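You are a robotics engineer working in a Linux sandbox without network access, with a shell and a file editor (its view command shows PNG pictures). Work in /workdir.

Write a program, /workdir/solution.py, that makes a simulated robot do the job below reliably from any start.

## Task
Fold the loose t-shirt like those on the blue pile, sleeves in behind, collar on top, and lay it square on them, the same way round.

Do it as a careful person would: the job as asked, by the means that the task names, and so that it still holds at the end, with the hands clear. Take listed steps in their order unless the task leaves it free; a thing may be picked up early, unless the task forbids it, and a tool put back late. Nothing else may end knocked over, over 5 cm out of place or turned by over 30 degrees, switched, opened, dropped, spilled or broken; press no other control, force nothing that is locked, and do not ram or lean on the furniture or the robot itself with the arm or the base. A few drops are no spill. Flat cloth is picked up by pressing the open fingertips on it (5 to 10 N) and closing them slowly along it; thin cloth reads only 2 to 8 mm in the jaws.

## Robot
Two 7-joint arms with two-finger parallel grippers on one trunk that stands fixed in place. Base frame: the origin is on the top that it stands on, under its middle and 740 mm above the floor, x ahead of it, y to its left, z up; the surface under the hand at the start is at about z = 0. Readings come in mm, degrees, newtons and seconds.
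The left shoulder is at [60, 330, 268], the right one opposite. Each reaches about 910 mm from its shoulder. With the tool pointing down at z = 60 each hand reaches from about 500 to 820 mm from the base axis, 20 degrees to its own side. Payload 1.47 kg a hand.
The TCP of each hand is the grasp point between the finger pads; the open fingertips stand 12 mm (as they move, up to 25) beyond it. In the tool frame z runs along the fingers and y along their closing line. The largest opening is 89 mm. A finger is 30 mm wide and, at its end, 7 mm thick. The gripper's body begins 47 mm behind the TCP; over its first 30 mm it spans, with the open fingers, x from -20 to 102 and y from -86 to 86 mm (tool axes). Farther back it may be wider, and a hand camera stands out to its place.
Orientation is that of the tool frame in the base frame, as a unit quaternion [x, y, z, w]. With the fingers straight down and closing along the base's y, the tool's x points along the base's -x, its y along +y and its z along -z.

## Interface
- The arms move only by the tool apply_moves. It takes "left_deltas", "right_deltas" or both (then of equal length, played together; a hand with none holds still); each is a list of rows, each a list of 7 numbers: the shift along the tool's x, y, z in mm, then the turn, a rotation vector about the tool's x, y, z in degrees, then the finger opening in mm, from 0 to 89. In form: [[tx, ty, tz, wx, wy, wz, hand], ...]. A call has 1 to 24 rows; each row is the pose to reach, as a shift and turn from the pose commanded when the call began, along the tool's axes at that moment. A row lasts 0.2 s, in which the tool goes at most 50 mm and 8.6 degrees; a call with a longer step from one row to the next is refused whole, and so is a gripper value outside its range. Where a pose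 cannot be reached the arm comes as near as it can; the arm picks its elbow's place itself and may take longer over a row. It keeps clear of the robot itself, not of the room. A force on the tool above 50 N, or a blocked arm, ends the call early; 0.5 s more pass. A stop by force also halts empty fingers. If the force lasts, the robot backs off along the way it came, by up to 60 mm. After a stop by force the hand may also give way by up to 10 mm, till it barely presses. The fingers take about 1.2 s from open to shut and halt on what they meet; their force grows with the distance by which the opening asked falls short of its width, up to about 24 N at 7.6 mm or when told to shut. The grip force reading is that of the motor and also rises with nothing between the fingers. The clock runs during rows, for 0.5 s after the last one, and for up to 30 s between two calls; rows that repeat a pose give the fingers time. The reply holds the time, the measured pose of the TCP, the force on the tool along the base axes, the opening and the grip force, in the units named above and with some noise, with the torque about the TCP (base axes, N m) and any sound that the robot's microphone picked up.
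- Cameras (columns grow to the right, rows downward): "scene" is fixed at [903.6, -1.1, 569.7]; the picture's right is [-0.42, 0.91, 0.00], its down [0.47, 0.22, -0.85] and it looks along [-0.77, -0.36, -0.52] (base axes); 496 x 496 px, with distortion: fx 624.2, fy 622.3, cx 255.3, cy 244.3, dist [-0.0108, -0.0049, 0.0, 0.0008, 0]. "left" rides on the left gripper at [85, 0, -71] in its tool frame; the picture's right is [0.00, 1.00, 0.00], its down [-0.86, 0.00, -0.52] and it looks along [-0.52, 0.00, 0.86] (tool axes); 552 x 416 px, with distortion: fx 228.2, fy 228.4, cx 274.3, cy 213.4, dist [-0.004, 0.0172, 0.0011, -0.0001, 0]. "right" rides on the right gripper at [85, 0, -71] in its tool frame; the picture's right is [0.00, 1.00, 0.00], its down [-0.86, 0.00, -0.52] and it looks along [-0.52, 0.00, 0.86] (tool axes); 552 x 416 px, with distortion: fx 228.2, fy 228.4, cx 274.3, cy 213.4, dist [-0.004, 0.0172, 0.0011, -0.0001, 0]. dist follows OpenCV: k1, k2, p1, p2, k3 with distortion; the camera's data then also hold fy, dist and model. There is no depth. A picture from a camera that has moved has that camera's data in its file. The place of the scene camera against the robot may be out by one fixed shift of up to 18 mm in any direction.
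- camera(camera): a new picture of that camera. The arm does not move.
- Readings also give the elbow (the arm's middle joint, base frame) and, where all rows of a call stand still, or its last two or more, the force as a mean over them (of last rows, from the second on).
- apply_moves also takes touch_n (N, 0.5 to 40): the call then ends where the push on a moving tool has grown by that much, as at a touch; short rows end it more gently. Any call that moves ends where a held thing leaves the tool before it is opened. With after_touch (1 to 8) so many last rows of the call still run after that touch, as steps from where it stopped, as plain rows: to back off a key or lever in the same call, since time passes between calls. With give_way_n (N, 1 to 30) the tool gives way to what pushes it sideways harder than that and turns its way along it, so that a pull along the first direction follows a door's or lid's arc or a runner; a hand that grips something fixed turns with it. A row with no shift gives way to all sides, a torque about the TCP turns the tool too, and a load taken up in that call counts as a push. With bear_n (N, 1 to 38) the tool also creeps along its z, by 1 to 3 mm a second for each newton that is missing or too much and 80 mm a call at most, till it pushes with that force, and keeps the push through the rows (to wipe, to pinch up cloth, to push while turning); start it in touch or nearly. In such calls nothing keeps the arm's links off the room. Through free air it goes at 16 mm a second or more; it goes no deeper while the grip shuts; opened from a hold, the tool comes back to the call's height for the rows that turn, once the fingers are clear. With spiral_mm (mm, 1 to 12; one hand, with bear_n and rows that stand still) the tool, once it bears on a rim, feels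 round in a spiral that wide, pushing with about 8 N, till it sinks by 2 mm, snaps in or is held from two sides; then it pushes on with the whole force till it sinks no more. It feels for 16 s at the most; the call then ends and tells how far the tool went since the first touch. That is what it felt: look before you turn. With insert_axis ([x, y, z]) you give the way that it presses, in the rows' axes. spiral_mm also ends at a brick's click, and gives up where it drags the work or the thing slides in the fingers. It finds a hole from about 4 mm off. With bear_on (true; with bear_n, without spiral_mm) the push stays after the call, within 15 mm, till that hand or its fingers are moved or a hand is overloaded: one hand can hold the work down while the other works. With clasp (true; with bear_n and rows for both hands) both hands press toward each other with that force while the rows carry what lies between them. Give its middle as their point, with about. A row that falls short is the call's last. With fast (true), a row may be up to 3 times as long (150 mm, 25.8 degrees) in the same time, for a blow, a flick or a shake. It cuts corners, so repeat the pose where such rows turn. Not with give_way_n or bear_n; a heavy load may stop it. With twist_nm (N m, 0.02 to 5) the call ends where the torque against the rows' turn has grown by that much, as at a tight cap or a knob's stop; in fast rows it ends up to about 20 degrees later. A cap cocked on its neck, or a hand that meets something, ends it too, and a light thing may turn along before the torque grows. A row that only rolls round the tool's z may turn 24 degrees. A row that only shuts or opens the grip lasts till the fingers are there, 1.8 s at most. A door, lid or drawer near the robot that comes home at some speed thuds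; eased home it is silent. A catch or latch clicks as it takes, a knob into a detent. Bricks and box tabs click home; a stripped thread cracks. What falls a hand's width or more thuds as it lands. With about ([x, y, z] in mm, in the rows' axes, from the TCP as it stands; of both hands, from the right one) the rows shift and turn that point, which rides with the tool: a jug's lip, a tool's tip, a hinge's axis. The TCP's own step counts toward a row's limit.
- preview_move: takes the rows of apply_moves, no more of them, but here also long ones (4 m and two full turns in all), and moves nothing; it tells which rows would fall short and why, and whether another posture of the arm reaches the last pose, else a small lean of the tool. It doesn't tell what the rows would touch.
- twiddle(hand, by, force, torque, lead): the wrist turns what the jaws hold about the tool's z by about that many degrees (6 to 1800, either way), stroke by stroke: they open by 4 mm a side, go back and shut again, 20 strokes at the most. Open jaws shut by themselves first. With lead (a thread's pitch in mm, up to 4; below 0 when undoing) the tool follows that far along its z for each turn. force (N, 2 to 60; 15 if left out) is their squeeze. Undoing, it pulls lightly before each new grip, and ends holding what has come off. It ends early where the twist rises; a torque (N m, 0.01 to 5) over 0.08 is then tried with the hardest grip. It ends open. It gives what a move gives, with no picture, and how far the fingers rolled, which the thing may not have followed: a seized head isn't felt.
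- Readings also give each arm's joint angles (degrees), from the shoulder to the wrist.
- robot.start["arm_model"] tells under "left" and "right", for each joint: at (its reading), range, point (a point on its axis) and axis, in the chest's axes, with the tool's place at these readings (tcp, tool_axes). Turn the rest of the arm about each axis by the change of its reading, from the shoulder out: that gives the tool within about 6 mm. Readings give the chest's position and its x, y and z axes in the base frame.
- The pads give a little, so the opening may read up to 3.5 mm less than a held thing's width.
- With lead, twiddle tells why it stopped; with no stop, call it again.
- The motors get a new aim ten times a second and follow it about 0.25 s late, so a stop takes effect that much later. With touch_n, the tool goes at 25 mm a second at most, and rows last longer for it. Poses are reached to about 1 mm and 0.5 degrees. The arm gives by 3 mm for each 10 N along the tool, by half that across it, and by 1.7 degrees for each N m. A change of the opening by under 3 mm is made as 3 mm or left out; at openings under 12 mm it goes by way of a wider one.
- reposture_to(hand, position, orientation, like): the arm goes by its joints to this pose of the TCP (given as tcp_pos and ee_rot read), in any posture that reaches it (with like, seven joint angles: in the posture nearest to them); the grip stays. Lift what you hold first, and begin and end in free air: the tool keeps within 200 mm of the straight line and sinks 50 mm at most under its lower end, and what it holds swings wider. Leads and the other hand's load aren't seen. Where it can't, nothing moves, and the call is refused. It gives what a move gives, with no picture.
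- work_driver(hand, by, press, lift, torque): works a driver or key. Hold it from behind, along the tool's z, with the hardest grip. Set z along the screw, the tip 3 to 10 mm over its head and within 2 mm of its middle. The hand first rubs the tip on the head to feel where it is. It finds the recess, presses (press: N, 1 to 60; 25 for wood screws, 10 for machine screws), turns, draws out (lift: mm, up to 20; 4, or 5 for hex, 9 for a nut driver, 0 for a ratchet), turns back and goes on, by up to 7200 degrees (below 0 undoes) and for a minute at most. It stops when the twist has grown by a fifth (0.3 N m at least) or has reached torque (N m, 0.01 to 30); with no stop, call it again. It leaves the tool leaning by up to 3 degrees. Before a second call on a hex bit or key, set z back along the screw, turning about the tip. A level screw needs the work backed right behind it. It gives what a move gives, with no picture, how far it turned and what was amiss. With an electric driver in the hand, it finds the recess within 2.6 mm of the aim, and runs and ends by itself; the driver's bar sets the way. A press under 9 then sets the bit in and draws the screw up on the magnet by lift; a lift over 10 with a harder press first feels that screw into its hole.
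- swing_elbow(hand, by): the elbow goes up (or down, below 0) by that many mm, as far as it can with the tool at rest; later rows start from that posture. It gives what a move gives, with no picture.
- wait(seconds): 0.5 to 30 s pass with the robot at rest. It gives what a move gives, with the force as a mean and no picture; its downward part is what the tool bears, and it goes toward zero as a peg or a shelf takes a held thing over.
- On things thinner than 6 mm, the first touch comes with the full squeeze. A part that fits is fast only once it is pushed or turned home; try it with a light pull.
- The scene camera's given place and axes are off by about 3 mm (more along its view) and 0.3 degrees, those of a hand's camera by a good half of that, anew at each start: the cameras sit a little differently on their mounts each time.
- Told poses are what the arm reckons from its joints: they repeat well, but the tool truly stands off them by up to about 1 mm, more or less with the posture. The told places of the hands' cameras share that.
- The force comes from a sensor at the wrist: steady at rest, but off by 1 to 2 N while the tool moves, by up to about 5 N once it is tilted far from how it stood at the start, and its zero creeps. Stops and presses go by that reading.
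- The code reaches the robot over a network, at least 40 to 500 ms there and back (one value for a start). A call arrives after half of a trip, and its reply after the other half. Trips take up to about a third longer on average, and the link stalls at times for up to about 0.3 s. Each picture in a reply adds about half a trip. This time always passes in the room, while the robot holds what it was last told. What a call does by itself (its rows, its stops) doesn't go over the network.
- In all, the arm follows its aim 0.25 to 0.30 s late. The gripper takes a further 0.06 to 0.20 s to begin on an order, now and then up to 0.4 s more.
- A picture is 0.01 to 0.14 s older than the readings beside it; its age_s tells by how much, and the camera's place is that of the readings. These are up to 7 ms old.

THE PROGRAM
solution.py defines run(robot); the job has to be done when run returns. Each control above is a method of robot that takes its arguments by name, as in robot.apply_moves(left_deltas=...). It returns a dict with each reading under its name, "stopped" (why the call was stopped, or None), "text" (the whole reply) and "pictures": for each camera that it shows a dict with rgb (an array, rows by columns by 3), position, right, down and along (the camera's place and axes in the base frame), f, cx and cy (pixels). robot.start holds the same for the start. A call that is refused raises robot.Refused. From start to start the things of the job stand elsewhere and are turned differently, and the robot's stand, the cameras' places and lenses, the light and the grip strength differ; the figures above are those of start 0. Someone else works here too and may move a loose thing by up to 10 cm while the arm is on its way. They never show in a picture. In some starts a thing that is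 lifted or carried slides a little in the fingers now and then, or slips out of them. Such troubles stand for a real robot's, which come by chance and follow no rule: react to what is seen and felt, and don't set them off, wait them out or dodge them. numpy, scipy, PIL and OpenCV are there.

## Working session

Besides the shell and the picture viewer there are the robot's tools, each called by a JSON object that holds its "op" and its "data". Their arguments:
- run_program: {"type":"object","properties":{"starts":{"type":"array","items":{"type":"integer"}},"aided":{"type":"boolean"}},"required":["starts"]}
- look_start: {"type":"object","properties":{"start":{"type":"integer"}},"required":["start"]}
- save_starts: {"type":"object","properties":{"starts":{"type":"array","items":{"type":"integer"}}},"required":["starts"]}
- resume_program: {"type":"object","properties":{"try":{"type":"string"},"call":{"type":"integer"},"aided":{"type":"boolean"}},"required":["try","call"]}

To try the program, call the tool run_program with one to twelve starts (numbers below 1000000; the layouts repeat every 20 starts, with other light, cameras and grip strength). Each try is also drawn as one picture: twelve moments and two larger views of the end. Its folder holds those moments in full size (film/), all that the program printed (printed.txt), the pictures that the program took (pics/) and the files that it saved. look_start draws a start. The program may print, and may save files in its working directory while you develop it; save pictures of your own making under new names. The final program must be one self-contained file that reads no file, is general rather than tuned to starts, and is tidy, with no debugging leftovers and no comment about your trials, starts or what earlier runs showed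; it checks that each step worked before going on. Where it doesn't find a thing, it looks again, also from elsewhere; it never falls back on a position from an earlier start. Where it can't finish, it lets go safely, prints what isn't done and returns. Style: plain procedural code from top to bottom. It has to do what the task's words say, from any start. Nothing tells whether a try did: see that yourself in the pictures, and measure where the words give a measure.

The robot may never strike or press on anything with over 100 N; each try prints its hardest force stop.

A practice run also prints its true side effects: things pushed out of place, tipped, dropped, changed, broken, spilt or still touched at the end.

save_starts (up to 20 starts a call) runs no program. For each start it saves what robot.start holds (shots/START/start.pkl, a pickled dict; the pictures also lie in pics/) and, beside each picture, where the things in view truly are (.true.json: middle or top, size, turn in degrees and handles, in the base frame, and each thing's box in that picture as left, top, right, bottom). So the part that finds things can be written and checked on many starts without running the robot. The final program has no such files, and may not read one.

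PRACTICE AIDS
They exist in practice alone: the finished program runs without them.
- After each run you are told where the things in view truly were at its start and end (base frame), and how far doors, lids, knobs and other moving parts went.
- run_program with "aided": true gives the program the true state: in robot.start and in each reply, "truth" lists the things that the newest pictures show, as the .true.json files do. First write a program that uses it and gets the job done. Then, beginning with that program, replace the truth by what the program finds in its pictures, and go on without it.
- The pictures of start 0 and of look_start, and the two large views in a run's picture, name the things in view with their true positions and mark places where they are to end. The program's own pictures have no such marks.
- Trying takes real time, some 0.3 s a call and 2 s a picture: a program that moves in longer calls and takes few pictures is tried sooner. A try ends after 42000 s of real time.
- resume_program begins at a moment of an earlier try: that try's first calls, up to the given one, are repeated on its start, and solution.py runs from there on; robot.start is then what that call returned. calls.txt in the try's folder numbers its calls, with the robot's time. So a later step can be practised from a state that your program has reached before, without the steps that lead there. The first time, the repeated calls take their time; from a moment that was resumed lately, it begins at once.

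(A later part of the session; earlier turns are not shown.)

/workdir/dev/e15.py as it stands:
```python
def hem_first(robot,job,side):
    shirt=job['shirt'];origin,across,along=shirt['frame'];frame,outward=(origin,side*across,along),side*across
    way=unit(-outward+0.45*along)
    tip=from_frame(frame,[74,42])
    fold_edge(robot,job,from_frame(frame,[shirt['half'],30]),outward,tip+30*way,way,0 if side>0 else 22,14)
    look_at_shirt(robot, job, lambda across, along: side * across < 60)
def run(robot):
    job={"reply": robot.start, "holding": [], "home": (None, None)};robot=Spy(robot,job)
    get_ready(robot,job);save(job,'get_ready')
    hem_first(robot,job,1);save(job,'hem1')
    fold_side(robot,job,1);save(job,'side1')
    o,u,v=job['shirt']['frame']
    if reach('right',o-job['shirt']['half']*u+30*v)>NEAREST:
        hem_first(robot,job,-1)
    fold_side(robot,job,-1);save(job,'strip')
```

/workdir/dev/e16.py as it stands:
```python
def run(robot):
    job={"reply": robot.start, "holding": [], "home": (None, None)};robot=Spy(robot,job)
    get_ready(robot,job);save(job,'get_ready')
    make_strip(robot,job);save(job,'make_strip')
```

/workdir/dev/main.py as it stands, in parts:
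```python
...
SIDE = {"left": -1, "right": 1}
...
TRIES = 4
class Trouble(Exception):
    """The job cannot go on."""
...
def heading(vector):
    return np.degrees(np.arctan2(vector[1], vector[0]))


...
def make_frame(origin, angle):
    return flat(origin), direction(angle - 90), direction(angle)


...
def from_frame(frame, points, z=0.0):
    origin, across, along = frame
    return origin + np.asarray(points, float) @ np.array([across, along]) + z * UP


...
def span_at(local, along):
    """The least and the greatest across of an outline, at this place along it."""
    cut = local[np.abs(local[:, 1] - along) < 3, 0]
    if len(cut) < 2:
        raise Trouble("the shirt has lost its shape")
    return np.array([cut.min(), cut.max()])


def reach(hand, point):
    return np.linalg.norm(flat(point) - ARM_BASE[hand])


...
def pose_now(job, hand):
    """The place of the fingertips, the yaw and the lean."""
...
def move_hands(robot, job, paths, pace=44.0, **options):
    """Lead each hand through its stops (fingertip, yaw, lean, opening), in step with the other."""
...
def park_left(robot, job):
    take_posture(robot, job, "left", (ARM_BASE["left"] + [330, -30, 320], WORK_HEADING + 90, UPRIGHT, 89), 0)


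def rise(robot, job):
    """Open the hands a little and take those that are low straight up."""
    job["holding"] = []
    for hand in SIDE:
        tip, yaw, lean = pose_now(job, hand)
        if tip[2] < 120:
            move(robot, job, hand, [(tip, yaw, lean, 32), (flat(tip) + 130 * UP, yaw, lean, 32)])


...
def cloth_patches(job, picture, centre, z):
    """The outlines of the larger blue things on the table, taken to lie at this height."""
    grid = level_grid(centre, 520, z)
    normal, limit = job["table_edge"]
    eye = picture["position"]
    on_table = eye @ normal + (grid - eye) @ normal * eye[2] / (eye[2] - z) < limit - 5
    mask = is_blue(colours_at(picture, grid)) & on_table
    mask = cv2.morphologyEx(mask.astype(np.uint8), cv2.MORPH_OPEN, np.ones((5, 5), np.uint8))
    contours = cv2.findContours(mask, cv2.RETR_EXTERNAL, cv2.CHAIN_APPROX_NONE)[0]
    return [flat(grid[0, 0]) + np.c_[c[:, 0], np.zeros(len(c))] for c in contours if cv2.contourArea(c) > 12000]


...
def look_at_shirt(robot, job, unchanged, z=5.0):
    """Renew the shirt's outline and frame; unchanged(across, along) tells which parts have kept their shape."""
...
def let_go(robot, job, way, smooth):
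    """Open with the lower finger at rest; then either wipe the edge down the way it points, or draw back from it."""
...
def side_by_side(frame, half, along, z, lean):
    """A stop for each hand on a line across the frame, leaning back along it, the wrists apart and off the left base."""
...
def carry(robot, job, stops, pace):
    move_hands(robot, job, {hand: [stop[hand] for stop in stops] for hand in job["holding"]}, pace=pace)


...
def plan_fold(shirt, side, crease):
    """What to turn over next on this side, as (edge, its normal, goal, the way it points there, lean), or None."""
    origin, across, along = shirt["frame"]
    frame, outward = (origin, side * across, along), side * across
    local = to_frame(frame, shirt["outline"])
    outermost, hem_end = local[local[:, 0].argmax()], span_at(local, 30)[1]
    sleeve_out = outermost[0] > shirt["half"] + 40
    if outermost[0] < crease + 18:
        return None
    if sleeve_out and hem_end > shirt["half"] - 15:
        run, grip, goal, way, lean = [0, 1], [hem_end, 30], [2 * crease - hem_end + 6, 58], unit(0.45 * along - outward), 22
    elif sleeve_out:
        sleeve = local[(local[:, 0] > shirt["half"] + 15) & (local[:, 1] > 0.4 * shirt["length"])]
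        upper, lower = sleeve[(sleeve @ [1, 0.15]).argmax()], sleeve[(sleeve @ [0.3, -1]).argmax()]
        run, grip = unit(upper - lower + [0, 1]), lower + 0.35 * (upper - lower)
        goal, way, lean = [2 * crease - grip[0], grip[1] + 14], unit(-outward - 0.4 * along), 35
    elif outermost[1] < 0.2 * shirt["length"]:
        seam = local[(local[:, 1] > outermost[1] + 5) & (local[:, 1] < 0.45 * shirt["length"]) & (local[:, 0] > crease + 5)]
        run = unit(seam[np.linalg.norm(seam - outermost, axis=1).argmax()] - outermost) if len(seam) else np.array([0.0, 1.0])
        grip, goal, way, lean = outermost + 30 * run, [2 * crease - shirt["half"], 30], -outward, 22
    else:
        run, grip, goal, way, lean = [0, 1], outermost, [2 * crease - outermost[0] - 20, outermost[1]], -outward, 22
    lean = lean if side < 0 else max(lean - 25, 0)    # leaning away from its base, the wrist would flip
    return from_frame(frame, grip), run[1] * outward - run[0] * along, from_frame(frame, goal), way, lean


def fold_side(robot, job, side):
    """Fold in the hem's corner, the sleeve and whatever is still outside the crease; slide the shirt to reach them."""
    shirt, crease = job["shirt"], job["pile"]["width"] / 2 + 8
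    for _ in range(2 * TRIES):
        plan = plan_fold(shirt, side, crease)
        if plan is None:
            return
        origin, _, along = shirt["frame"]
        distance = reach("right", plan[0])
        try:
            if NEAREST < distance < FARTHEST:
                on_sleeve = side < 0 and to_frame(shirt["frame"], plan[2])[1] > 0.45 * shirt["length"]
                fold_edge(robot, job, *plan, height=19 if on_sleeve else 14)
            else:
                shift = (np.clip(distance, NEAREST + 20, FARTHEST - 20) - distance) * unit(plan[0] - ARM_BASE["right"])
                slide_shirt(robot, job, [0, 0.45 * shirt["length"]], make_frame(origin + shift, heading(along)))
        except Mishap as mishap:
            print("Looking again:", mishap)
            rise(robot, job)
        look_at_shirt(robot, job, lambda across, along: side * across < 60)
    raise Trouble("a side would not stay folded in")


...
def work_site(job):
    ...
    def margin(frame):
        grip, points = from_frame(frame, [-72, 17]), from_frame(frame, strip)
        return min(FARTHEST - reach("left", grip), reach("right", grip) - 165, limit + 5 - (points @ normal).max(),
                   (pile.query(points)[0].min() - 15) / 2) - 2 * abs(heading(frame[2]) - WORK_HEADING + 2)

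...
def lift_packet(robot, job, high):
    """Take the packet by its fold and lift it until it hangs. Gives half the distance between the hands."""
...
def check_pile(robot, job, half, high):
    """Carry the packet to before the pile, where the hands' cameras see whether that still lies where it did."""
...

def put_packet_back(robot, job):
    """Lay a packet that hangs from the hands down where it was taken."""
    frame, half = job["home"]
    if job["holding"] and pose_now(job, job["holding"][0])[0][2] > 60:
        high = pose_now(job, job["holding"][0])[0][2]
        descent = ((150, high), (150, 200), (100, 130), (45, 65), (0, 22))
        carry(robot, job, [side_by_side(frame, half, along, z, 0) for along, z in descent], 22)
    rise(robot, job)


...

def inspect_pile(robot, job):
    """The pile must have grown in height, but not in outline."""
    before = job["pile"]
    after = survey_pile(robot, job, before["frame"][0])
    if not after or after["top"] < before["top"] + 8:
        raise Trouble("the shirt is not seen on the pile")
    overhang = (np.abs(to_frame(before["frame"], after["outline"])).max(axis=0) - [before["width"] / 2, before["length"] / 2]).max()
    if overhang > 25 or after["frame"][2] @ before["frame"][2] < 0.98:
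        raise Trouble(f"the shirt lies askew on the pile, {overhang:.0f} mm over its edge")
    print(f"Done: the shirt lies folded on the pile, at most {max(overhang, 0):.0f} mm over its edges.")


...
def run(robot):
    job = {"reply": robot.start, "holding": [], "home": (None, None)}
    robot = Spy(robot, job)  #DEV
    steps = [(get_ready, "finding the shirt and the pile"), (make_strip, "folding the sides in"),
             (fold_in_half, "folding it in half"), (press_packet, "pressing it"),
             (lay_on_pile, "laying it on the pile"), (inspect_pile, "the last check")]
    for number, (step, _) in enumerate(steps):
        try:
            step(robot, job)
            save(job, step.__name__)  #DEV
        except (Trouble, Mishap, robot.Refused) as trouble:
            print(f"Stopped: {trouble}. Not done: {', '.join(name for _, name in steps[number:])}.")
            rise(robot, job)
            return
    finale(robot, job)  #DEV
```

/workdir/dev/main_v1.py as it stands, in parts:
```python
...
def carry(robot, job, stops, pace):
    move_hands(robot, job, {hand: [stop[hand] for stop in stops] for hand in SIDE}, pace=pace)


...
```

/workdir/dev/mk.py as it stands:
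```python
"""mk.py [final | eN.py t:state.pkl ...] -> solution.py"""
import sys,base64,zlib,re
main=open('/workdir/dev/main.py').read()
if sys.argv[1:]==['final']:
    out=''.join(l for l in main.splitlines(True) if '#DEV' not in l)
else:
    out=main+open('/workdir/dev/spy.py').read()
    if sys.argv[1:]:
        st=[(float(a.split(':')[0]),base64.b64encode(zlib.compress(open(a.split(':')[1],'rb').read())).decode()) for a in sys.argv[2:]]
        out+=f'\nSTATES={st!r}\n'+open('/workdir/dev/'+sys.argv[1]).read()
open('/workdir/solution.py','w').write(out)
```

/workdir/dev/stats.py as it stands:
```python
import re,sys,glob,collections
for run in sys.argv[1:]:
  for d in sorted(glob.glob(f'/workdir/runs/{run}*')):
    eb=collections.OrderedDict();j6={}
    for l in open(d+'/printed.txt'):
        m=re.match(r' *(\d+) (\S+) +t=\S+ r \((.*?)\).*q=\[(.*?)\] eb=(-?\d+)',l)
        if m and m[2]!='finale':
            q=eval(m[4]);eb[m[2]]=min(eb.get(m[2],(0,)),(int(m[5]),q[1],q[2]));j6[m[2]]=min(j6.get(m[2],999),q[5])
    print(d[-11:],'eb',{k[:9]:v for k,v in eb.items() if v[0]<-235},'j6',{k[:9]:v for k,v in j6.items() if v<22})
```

```bash
cd /workdir; for s in 21 25 36 39 32; do echo == $s; grep -E "^## o|fold_edge|slide_shirt|Looking|poor" runs/021_start$s/printed.txt | cut -c1-175; done; python3 dev/stats.py 021
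```

```text
== 21
## o=(590,-194) hd=34.5 fit=0.0 v=-1..444 top=8.0 15:-163/162 65:-163/163 115:-163/162 165:-163/163 215:-163/163 265:-215/215 315:-246/247 365:-215/214 415:-114/115
## o=(590,-194) hd=34.5 fit=0.6 v=0..443 top=8.0 15:-162/162 65:-163/162 115:-163/162 165:-162/162 215:-163/163 265:-214/215 315:-244/247 365:-214/214 415:-112/114
 18 fold_edge     t=43.8 r (660,-161,11.1) Fz=0.9 w=4.3 gf=8.3 q=[-40, 7, -1, 146, 0, 27, -51] eb=-184  
## o=(596,-197) hd=35.4 fit=0.5 v=-1..442 top=29.0 15:-162/89 65:-162/99 115:-162/117 165:-163/135 215:-163/147 265:-214/212 315:-245/248 365:-215/191 415:-113/105
 29 fold_edge     t=73.7 r (656,87,8.6) Fz=0.7 w=4.3 gf=5.1 q=[-26, 17, 16, 136, -25, 20, -44] eb=-134  
## o=(594,-198) hd=34.9 fit=0.7 v=1..442 top=29.0 15:-161/89 65:-161/98 115:-162/100 165:-163/96 215:-163/93 265:-214/91 315:-245/87 365:-215/97 415:-112/80
 35 slide_shirt   t=86.1 r (627,-0,0.2) Fz=-0.5 w=88.8 gf=0.1 q=[-32, 11, 15, 143, -6, 27, -48] eb=-154  
 36 slide_shirt   t=88.1 r (629,-1,-8.4) Fz=1.4 w=88.8 gf=0.2 q=[-32, 13, 14, 144, -8, 24, -46] eb=-152 stopped in row 4 (right hand): the force on the tool changed by as muc 
 37 slide_shirt   t=90.5 r (700,20,-9.7) Fz=3.1 w=89.1 gf=1.2 q=[-31, 22, 12, 128, -9, 30, -46] eb=-141  
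 38 slide_shirt   t=92.0 r (697,19,50.0) Fz=0.1 w=88.8 gf=0.1 q=[-32, 14, 14, 127, -5, 39, -50] eb=-152  
## o=(674,-182) hd=38.8 fit=3.2 v=-1..436 top=27.0 15:-130/81 65:-167/94 115:-163/100 165:-160/99 215:-157/98 265:-217/96 315:-253/88 365:-193/95 415:-96/78
 48 fold_edge     t=115.7 r (620,-130,11.8) Fz=-0.5 w=5.0 gf=6.5 q=[-25, 16, -8, 131, 0, 55, -97] eb=-154  
## o=(675,-182) hd=39.0 fit=0.5 v=-1..436 top=27.0 15:-100/81 65:-111/94 115:-123/99 165:-135/99 215:-153/98 265:-217/95 315:-253/89 365:-194/95 415:-96/79
 59 fold_edge     t=145.0 r (698,105,15.4) Fz=-0.9 w=4.3 gf=4.5 q=[-24, 42, 2, 92, 26, 73, -53] eb=-103  
## o=(675,-182) hd=39.0 fit=0.3 v=-1..436 top=27.0 15:-100/81 65:-111/93 115:-119/99 165:-113/99 215:-103/98 265:-97/95 315:-101/88 365:-101/95 415:-93/79
 70 fold_edge     t=173.0 r (601,-59,10.3) Fz=0.0 w=4.3 gf=6.5 q=[-26, 15, -3, 133, 12, 54, -76] eb=-152  
## o=(677,-182) hd=39.3 fit=0.5 v=-2..437 top=29.0 15:-97/82 65:-97/94 115:-93/99 165:-96/99 215:-99/96 265:-98/95 315:-101/88 365:-101/95 415:-94/78
## o=(680,-178) hd=38.5 fit=1.1 v=1..438 top=28.0 15:-98/86 65:-104/95 115:-105/102 165:-104/102 215:-103/97 265:-101/94 315:-101/88 365:-101/97 415:-95/79
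== 25
## o=(590,-194) hd=42.0 fit=0.0 v=-1..445 top=8.0 15:-164/163 65:-164/163 115:-164/163 165:-164/164 215:-164/163 265:-216/216 315:-246/248 365:-218/219 415:-121/120
## o=(589,-194) hd=41.9 fit=0.8 v=0..444 top=8.0 15:-163/163 65:-163/163 115:-164/162 165:-163/163 215:-163/163 265:-214/214 315:-246/246 365:-217/218 415:-118/119
 22 fold_edge     t=39.1 r (650,-151,11.4) Fz=1.0 w=4.8 gf=4.0 q=[-38, 5, -1, 148, 0, 27, -57] eb=-182  
## o=(594,-196) hd=42.4 fit=0.5 v=-1..444 top=29.0 15:-162/91 65:-163/101 115:-163/118 165:-164/135 215:-163/147 265:-215/211 315:-247/248 365:-217/196 415:-119/108
 33 fold_edge     t=61.1 r (614,96,10.8) Fz=0.7 w=3.6 gf=27.9 q=[-24, 12, 18, 143, -24, 17, -48] eb=-137  
## o=(593,-196) hd=42.3 fit=0.5 v=-1..444 top=26.0 15:-162/92 65:-163/99 115:-163/100 165:-164/97 215:-164/94 265:-215/91 315:-247/86 365:-217/94 415:-118/82
 39 slide_shirt   t=70.7 r (599,4,1.6) Fz=-0.2 w=88.8 gf=0.1 q=[-31, 8, 16, 148, -4, 26, -53] eb=-155  
 40 slide_shirt   t=72.2 r (602,4,-8.1) Fz=1.7 w=88.8 gf=0.2 q=[-30, 10, 15, 148, -7, 23, -52] eb=-153 stopped in row 5 (right hand): the force on the tool changed by as muc 
 41 slide_shirt   t=74.3 r (688,21,-8.9) Fz=3.8 w=89.2 gf=1.0 q=[-31, 21, 12, 130, -8, 29, -54] eb=-143  
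 42 slide_shirt   t=75.3 r (684,20,49.5) Fz=0.2 w=88.8 gf=0.1 q=[-32, 13, 14, 130, -4, 39, -57] eb=-153  
## o=(684,-182) hd=44.8 fit=1.8 v=-2..440 top=25.0 15:-164/88 65:-164/98 115:-162/101 165:-160/100 215:-159/97 265:-218/94 315:-252/88 365:-200/93 415:-104/80
 52 fold_edge     t=94.3 r (625,-135,11.4) Fz=0.3 w=4.8 gf=4.8 q=[-25, 16, -9, 131, -3, 55, -100] eb=-153  
## o=(686,-183) hd=45.1 fit=0.7 v=-3..441 top=25.0 15:-97/89 65:-109/98 115:-124/100 165:-140/99 215:-160/97 265:-216/93 315:-251/87 365:-204/93 415:-107/82
 63 fold_edge     t=116.0 r (683,112,15.2) Fz=0.2 w=3.6 gf=28.3 q=[-23, 42, 4, 91, 23, 74, -55] eb=-100  
## o=(686,-183) hd=44.9 fit=0.4 v=-3..441 top=31.0 15:-94/89 65:-103/98 115:-101/101 165:-99/99 215:-94/97 265:-93/93 315:-96/88 365:-95/93 415:-93/82
## o=(687,-179) hd=44.2 fit=2.7 v=2..439 top=22.0 15:-95/89 65:-103/100 115:-108/104 165:-104/104 215:-102/100 265:-101/94 315:-101/90 365:-101/95 415:-93/80
== 36
## o=(696,-175) hd=62.5 fit=0.0 v=-1..448 top=8.0 15:-164/165 65:-164/165 115:-165/165 165:-165/166 215:-165/165 265:-217/215 315:-248/247 365:-222/223 415:-124/127
## o=(697,-175) hd=62.5 fit=0.7 v=0..448 top=8.0 15:-164/164 65:-164/165 115:-164/165 165:-164/165 215:-165/165 265:-216/215 315:-246/246 365:-220/221 415:-124/126
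 18 fold_edge     t=39.8 r (739,-114,11.0) Fz=1.3 w=5.1 gf=3.2 q=[-25, 19, -10, 128, 6, 34, -78] eb=-150  
## o=(701,-175) hd=63.1 fit=0.5 v=-1..447 top=26.0 15:-163/97 65:-164/108 115:-164/118 165:-165/131 215:-165/144 265:-216/210 315:-247/248 365:-220/201 415:-124/116
 29 fold_edge     t=67.3 r (617,106,10.9) Fz=1.1 w=3.5 gf=22.9 q=[-16, 13, 11, 142, -8, 16, -83] eb=-126  
## o=(702,-175) hd=63.0 fit=0.5 v=-1..446 top=28.0 15:-163/97 65:-164/105 115:-164/105 165:-164/102 215:-165/103 265:-216/99 315:-247/98 365:-221/96 415:-123/89
 40 fold_edge     t=87.8 r (629,-151,12.5) Fz=0.9 w=3.8 gf=22.8 q=[-20, 14, -12, 134, -10, 52, -111] eb=-149  
## o=(702,-176) hd=63.0 fit=0.7 v=-3..445 top=28.0 15:-95/98 65:-111/104 115:-136/105 165:-149/103 215:-157/103 265:-214/100 315:-249/98 365:-209/96 415:-118/89
 51 fold_edge     t=113.4 r (605,105,16.8) Fz=0.8 w=4.8 gf=2.7 q=[-12, 35, -2, 103, 21, 74, -67] eb=-78  
## o=(702,-176) hd=63.3 fit=0.5 v=-3..445 top=34.0 15:-94/97 65:-100/104 115:-97/105 165:-95/103 215:-94/104 265:-94/100 315:-94/98 365:-94/96 415:-91/89
## o=(705,-173) hd=61.9 fit=1.4 v=-1..444 top=32.0 15:-94/100 65:-103/105 115:-102/107 165:-100/105 215:-98/104 265:-95/101 315:-95/99 365:-94/99 415:-90/87
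== 39
## o=(588,-217) hd=36.5 fit=0.0 v=-1..443 top=8.0 15:-163/161 65:-163/162 115:-163/161 165:-163/162 215:-162/163 265:-213/216 315:-245/247 365:-214/214 415:-112/112
## o=(588,-217) hd=36.5 fit=0.8 v=1..443 top=8.0 15:-162/161 65:-162/161 115:-162/161 165:-162/161 215:-162/162 265:-213/215 315:-243/247 365:-213/210 415:-111/110
 22 fold_edge     t=33.1 r (656,-181,11.0) Fz=0.8 w=4.0 gf=28.0 q=[-42, 6, -2, 147, 0, 27, -56] eb=-188  
## o=(592,-220) hd=37.0 fit=0.5 v=-0..442 top=29.0 15:-162/88 65:-162/98 115:-162/114 165:-162/131 215:-162/143 265:-212/211 315:-243/246 365:-213/187 415:-112/101
 33 fold_edge     t=54.6 r (641,63,10.7) Fz=0.3 w=4.0 gf=5.9 q=[-30, 13, 18, 142, -22, 18, -51] eb=-145  
## o=(592,-220) hd=36.7 fit=0.6 v=-0..442 top=29.0 15:-162/88 65:-162/95 115:-162/97 165:-163/92 215:-163/91 265:-213/87 315:-244/80 365:-215/90 415:-112/80
 39 slide_shirt   t=64.5 r (618,-23,2.0) Fz=-0.4 w=88.8 gf=0.0 q=[-34, 8, 15, 147, -4, 25, -52] eb=-161  
 40 slide_shirt   t=66.0 r (620,-23,-8.6) Fz=1.8 w=88.8 gf=0.3 q=[-34, 10, 14, 147, -6, 23, -51] eb=-158 stopped in row 5 (right hand): the force on the tool changed by as muc
 41 slide_shirt   t=68.2 r (704,-11,-9.9) Fz=3.3 w=89.2 gf=1.8 q=[-34, 21, 11, 130, -8, 29, -53] eb=-151  
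 42 slide_shirt   t=69.2 r (701,-12,49.2) Fz=-0.2 w=88.8 gf=0.1 q=[-35, 13, 13, 130, -4, 38, -55] eb=-160  
## o=(682,-209) hd=39.6 fit=2.2 v=-1..437 top=29.0 15:-165/83 65:-164/93 115:-161/97 165:-159/96 215:-158/93 265:-216/89 315:-252/82 365:-196/89 415:-98/76
 52 fold_edge     t=88.6 r (626,-159,10.3) Fz=0.3 w=4.8 gf=3.6 q=[-40, 16, 3, 131, -6, 55, -97] eb=-178  
## o=(683,-209) hd=39.7 fit=0.6 v=-1..438 top=29.0 15:-98/84 65:-111/93 115:-125/96 165:-139/95 215:-160/93 265:-216/89 315:-251/82 365:-199/89 415:-99/78
 63 fold_edge     t=110.4 r (707,82,17.8) Fz=0.2 w=4.4 gf=5.3 q=[-31, 42, 8, 91, 21, 73, -52] eb=-127  
## o=(683,-210) hd=39.6 fit=0.4 v=-1..438 top=41.0 15:-98/84 65:-107/93 115:-106/97 165:-104/95 215:-100/93 265:-98/90 315:-96/83 365:-95/89 415:-88/76
## o=(685,-207) hd=39.0 fit=1.9 v=-1..437 top=36.0 15:-101/86 65:-109/95 115:-113/99 165:-105/98 215:-103/95 265:-100/91 315:-101/85 365:-98/91 415:-89/78
== 32
## o=(614,-208) hd=38.5 fit=0.0 v=-1..448 top=8.0 15:-165/163 65:-165/164 115:-165/164 165:-165/164 215:-164/165 265:-215/217 315:-245/248 365:-222/222 415:-126/125
## o=(614,-208) hd=38.5 fit=0.8 v=0..448 top=8.0 15:-164/163 65:-164/163 115:-164/163 165:-164/164 215:-164/164 265:-213/216 315:-244/247 365:-221/220 415:-124/125
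 18 fold_edge     t=33.9 r (679,-170,10.9) Fz=1.1 w=4.0 gf=20.8 q=[-40, 9, -2, 143, 2, 28, -58] eb=-184  
## o=(617,-210) hd=38.9 fit=0.5 v=-2..447 top=26.0 15:-164/97 65:-164/108 115:-164/119 165:-164/132 215:-164/148 265:-213/211 315:-245/249 365:-222/200 415:-124/115
 29 fold_edge     t=58.6 r (655,80,9.9) Fz=0.8 w=4.3 gf=3.9 q=[-27, 16, 17, 137, -24, 20, -51] eb=-137  
## o=(617,-211) hd=38.7 fit=0.4 v=-3..447 top=32.0 15:-164/94 65:-164/103 115:-164/103 165:-164/100 215:-165/100 265:-214/96 315:-245/95 365:-222/94 415:-124/91
 35 slide_shirt   t=69.1 r (640,-8,1.1) Fz=0.4 w=88.9 gf=0.0 q=[-33, 12, 14, 142, -6, 26, -54] eb=-156  
 36 slide_shirt   t=70.7 r (640,-9,-8.8) Fz=1.4 w=88.9 gf=0.5 q=[-33, 13, 13, 142, -7, 24, -53] eb=-154 stopped in row 5 (right hand): the force on the tool changed by as muc 
 37 slide_shirt   t=72.8 r (701,-1,-9.6) Fz=4.3 w=89.3 gf=0.5 q=[-32, 21, 11, 130, -9, 29, -53] eb=-147  
 38 slide_shirt   t=73.9 r (697,-1,49.9) Fz=-0.3 w=88.9 gf=0.1 q=[-34, 13, 13, 129, -5, 39, -56] eb=-156  
## o=(682,-205) hd=40.7 fit=1.9 v=-3..445 top=29.0 15:-169/90 65:-168/100 115:-166/104 165:-163/102 215:-162/103 265:-217/98 315:-251/96 365:-208/94 415:-114/88
 48 fold_edge     t=94.3 r (629,-157,10.7) Fz=0.3 w=4.3 gf=5.3 q=[-39, 16, 2, 131, -6, 55, -97] eb=-175  
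## o=(686,-207) hd=41.2 fit=0.9 v=-4..445 top=29.0 15:-95/92 65:-109/101 115:-123/103 165:-137/101 215:-152/102 265:-215/98 315:-249/95 365:-214/94 415:-118/89
 59 fold_edge     t=114.0 r (702,93,14.6) Fz=0.3 w=4.0 gf=20.9 q=[-30, 43, 9, 90, 20, 73, -53] eb=-122  
## o=(686,-207) hd=41.2 fit=0.3 v=-3..446 top=39.0 15:-93/91 65:-103/101 115:-100/103 165:-98/101 215:-96/102 265:-94/98 315:-93/95 365:-93/94 415:-87/89
## o=(683,-203) hd=39.2 fit=2.1 v=2..443 top=29.0 15:-95/93 65:-106/101 115:-108/106 165:-106/105 215:-97/104 265:-95/100 315:-96/97 365:-95/95 415:-88/89
021_start21 eb {} j6 {'pinch': 21, 'fold_edge': 20}
021_start25 eb {} j6 {'pinch': 21, 'fold_edge': 17}
021_start32 eb {} j6 {'pinch': 21, 'fold_edge': 20}
021_start36 eb {'take_post': (-249, -20, -25), 'pinch': (-238, -25, 12)} j6 {'pinch': 21, 'fold_edge': 16}
021_start39 eb {'take_post': (-247, -20, 15)} j6 {'pinch': 21, 'fold_edge': 18}
021_start42 eb {} j6 {}
```

```bash
cd /workdir/dev; python3 - <<'E'
s=open('main.py').read()
def rep(a,b):
    global s
    assert s.count(a)==1,(s.count(a),a)
    s=s.replace(a,b)
rep("(eye[2] - z) < limit - 5","(eye[2] - z) < limit - 2")
rep("limit + 5 - (points @ normal).max()","limit + 9 - (points @ normal).max()")
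rep('job["pile"]["width"] / 2 + 8','job["pile"]["width"] / 2 + 6')
rep("local[local[:, 0].argmax()], span_at(local, 30)[1]","local[local[:, 0].argmax()], span_at(local, 55)[1]")
rep("[0, 1], [hem_end, 30], [2 * crease - hem_end + 6, 58]","[0, 1], [hem_end, 55], [2 * crease - hem_end + 2, 79]")
rep('''    move_hands(robot, job, {hand: [stop[hand] for stop in stops] for hand in job["holding"]}, pace=pace)
''','''    move_hands(robot, job, {hand: [stop[hand] for stop in stops] for hand in SIDE}, pace=pace)
''')
a=s.index('def put_packet_back(');b=s.index('def inspect_pile(')
s=s[:a]+'''def set_down(robot, job):
    """Let go of the cloth; a packet that hangs from the hands is first laid down where it was taken."""
    if job["holding"] and job["home"]:
        (frame, half), high = job["home"], pose_now(job, job["holding"][0])[0][2]
        descent = [(150, high)] * int(high > 200) + [(along, z) for along, z in ((150, 200), (100, 130), (45, 65)) if z < high]
        job["holding"] = []
        carry(robot, job, [side_by_side(frame, half, along, z, 0) for along, z in (*descent, (0, 22))], 22)
    job["home"] = None
    rise(robot, job)


def bring_over_pile(robot, job):
    """Hang the packet over the pile's collar. Gives the stops that lay it down, away from the collar."""
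    top, length = job["pile"]["top"], job["pile"]["length"]
    high, collar, fold = top + length + 22, -length / 2, length / 2
    half = lift_packet(robot, job, high)
    check_pile(robot, job, half, high)
    frame = make_frame(from_frame(job["pile"]["frame"], [-3.5, 7]), heading(job["pile"]["frame"][2]) + 2)
    lean = 55 - np.clip((reach("right", from_frame(frame, [half, fold + 180])) - 630) / 3, 0, 20)
    carry(robot, job, [side_by_side(frame, half, collar + 50, high, lean - 3), side_by_side(frame, half, collar, high - 10, lean)], 30)
    descent = [(collar, 194), (collar + 36, 154), (0, 94), (fold - 61, 52), (fold - 36, 20)]
    return [side_by_side(frame, half, along, top + z, lean) for along, z in descent]


def lay_on_pile(robot, job):
    for _ in range(TRIES):
        try:
            stops = bring_over_pile(robot, job)
            break
        except Mishap as mishap:
            print("Looking again:", mishap)
            set_down(robot, job)
            park_left(robot, job)
            look_at_shirt(robot, job, lambda across, along: along > 0, z=10)
    else:
        raise Trouble("the packet could not be carried to the pile")
    job["home"] = None
    try:
        carry(robot, job, stops, 15)
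    except Mishap as mishap:
        if len(job["holding"]) != 1:
            raise
        print("Going on with one hand:", mishap)
        z = pose_now(job, "right")[0][2]
        carry(robot, job, [stop for stop in stops[:-1] if stop["right"][0][2] < z] + stops[-1:], 15)
    let_go(robot, job, job["pile"]["frame"][2], smooth=False)
    rise(robot, job)
    park_left(robot, job)


'''+s[b:]
rep('"holding": [], "home": (None, None)}','"holding": [], "home": None}')
rep('''            rise(robot, job)
            return
    finale''','''            try:
                set_down(robot, job)
            except (Mishap, robot.Refused) as mishap:
                print("The hands could not be drawn clear:", mishap)
            return
    finale''')
open('main.py','w').write(s)
E
sed -i 's/"home": (None, None)/"home": None/' e15.py e16.py; python3 mk.py; python3 -m pyflakes ../solution.py 2>&1 | head
```

```text
python3.13: No module named pyflakes
```

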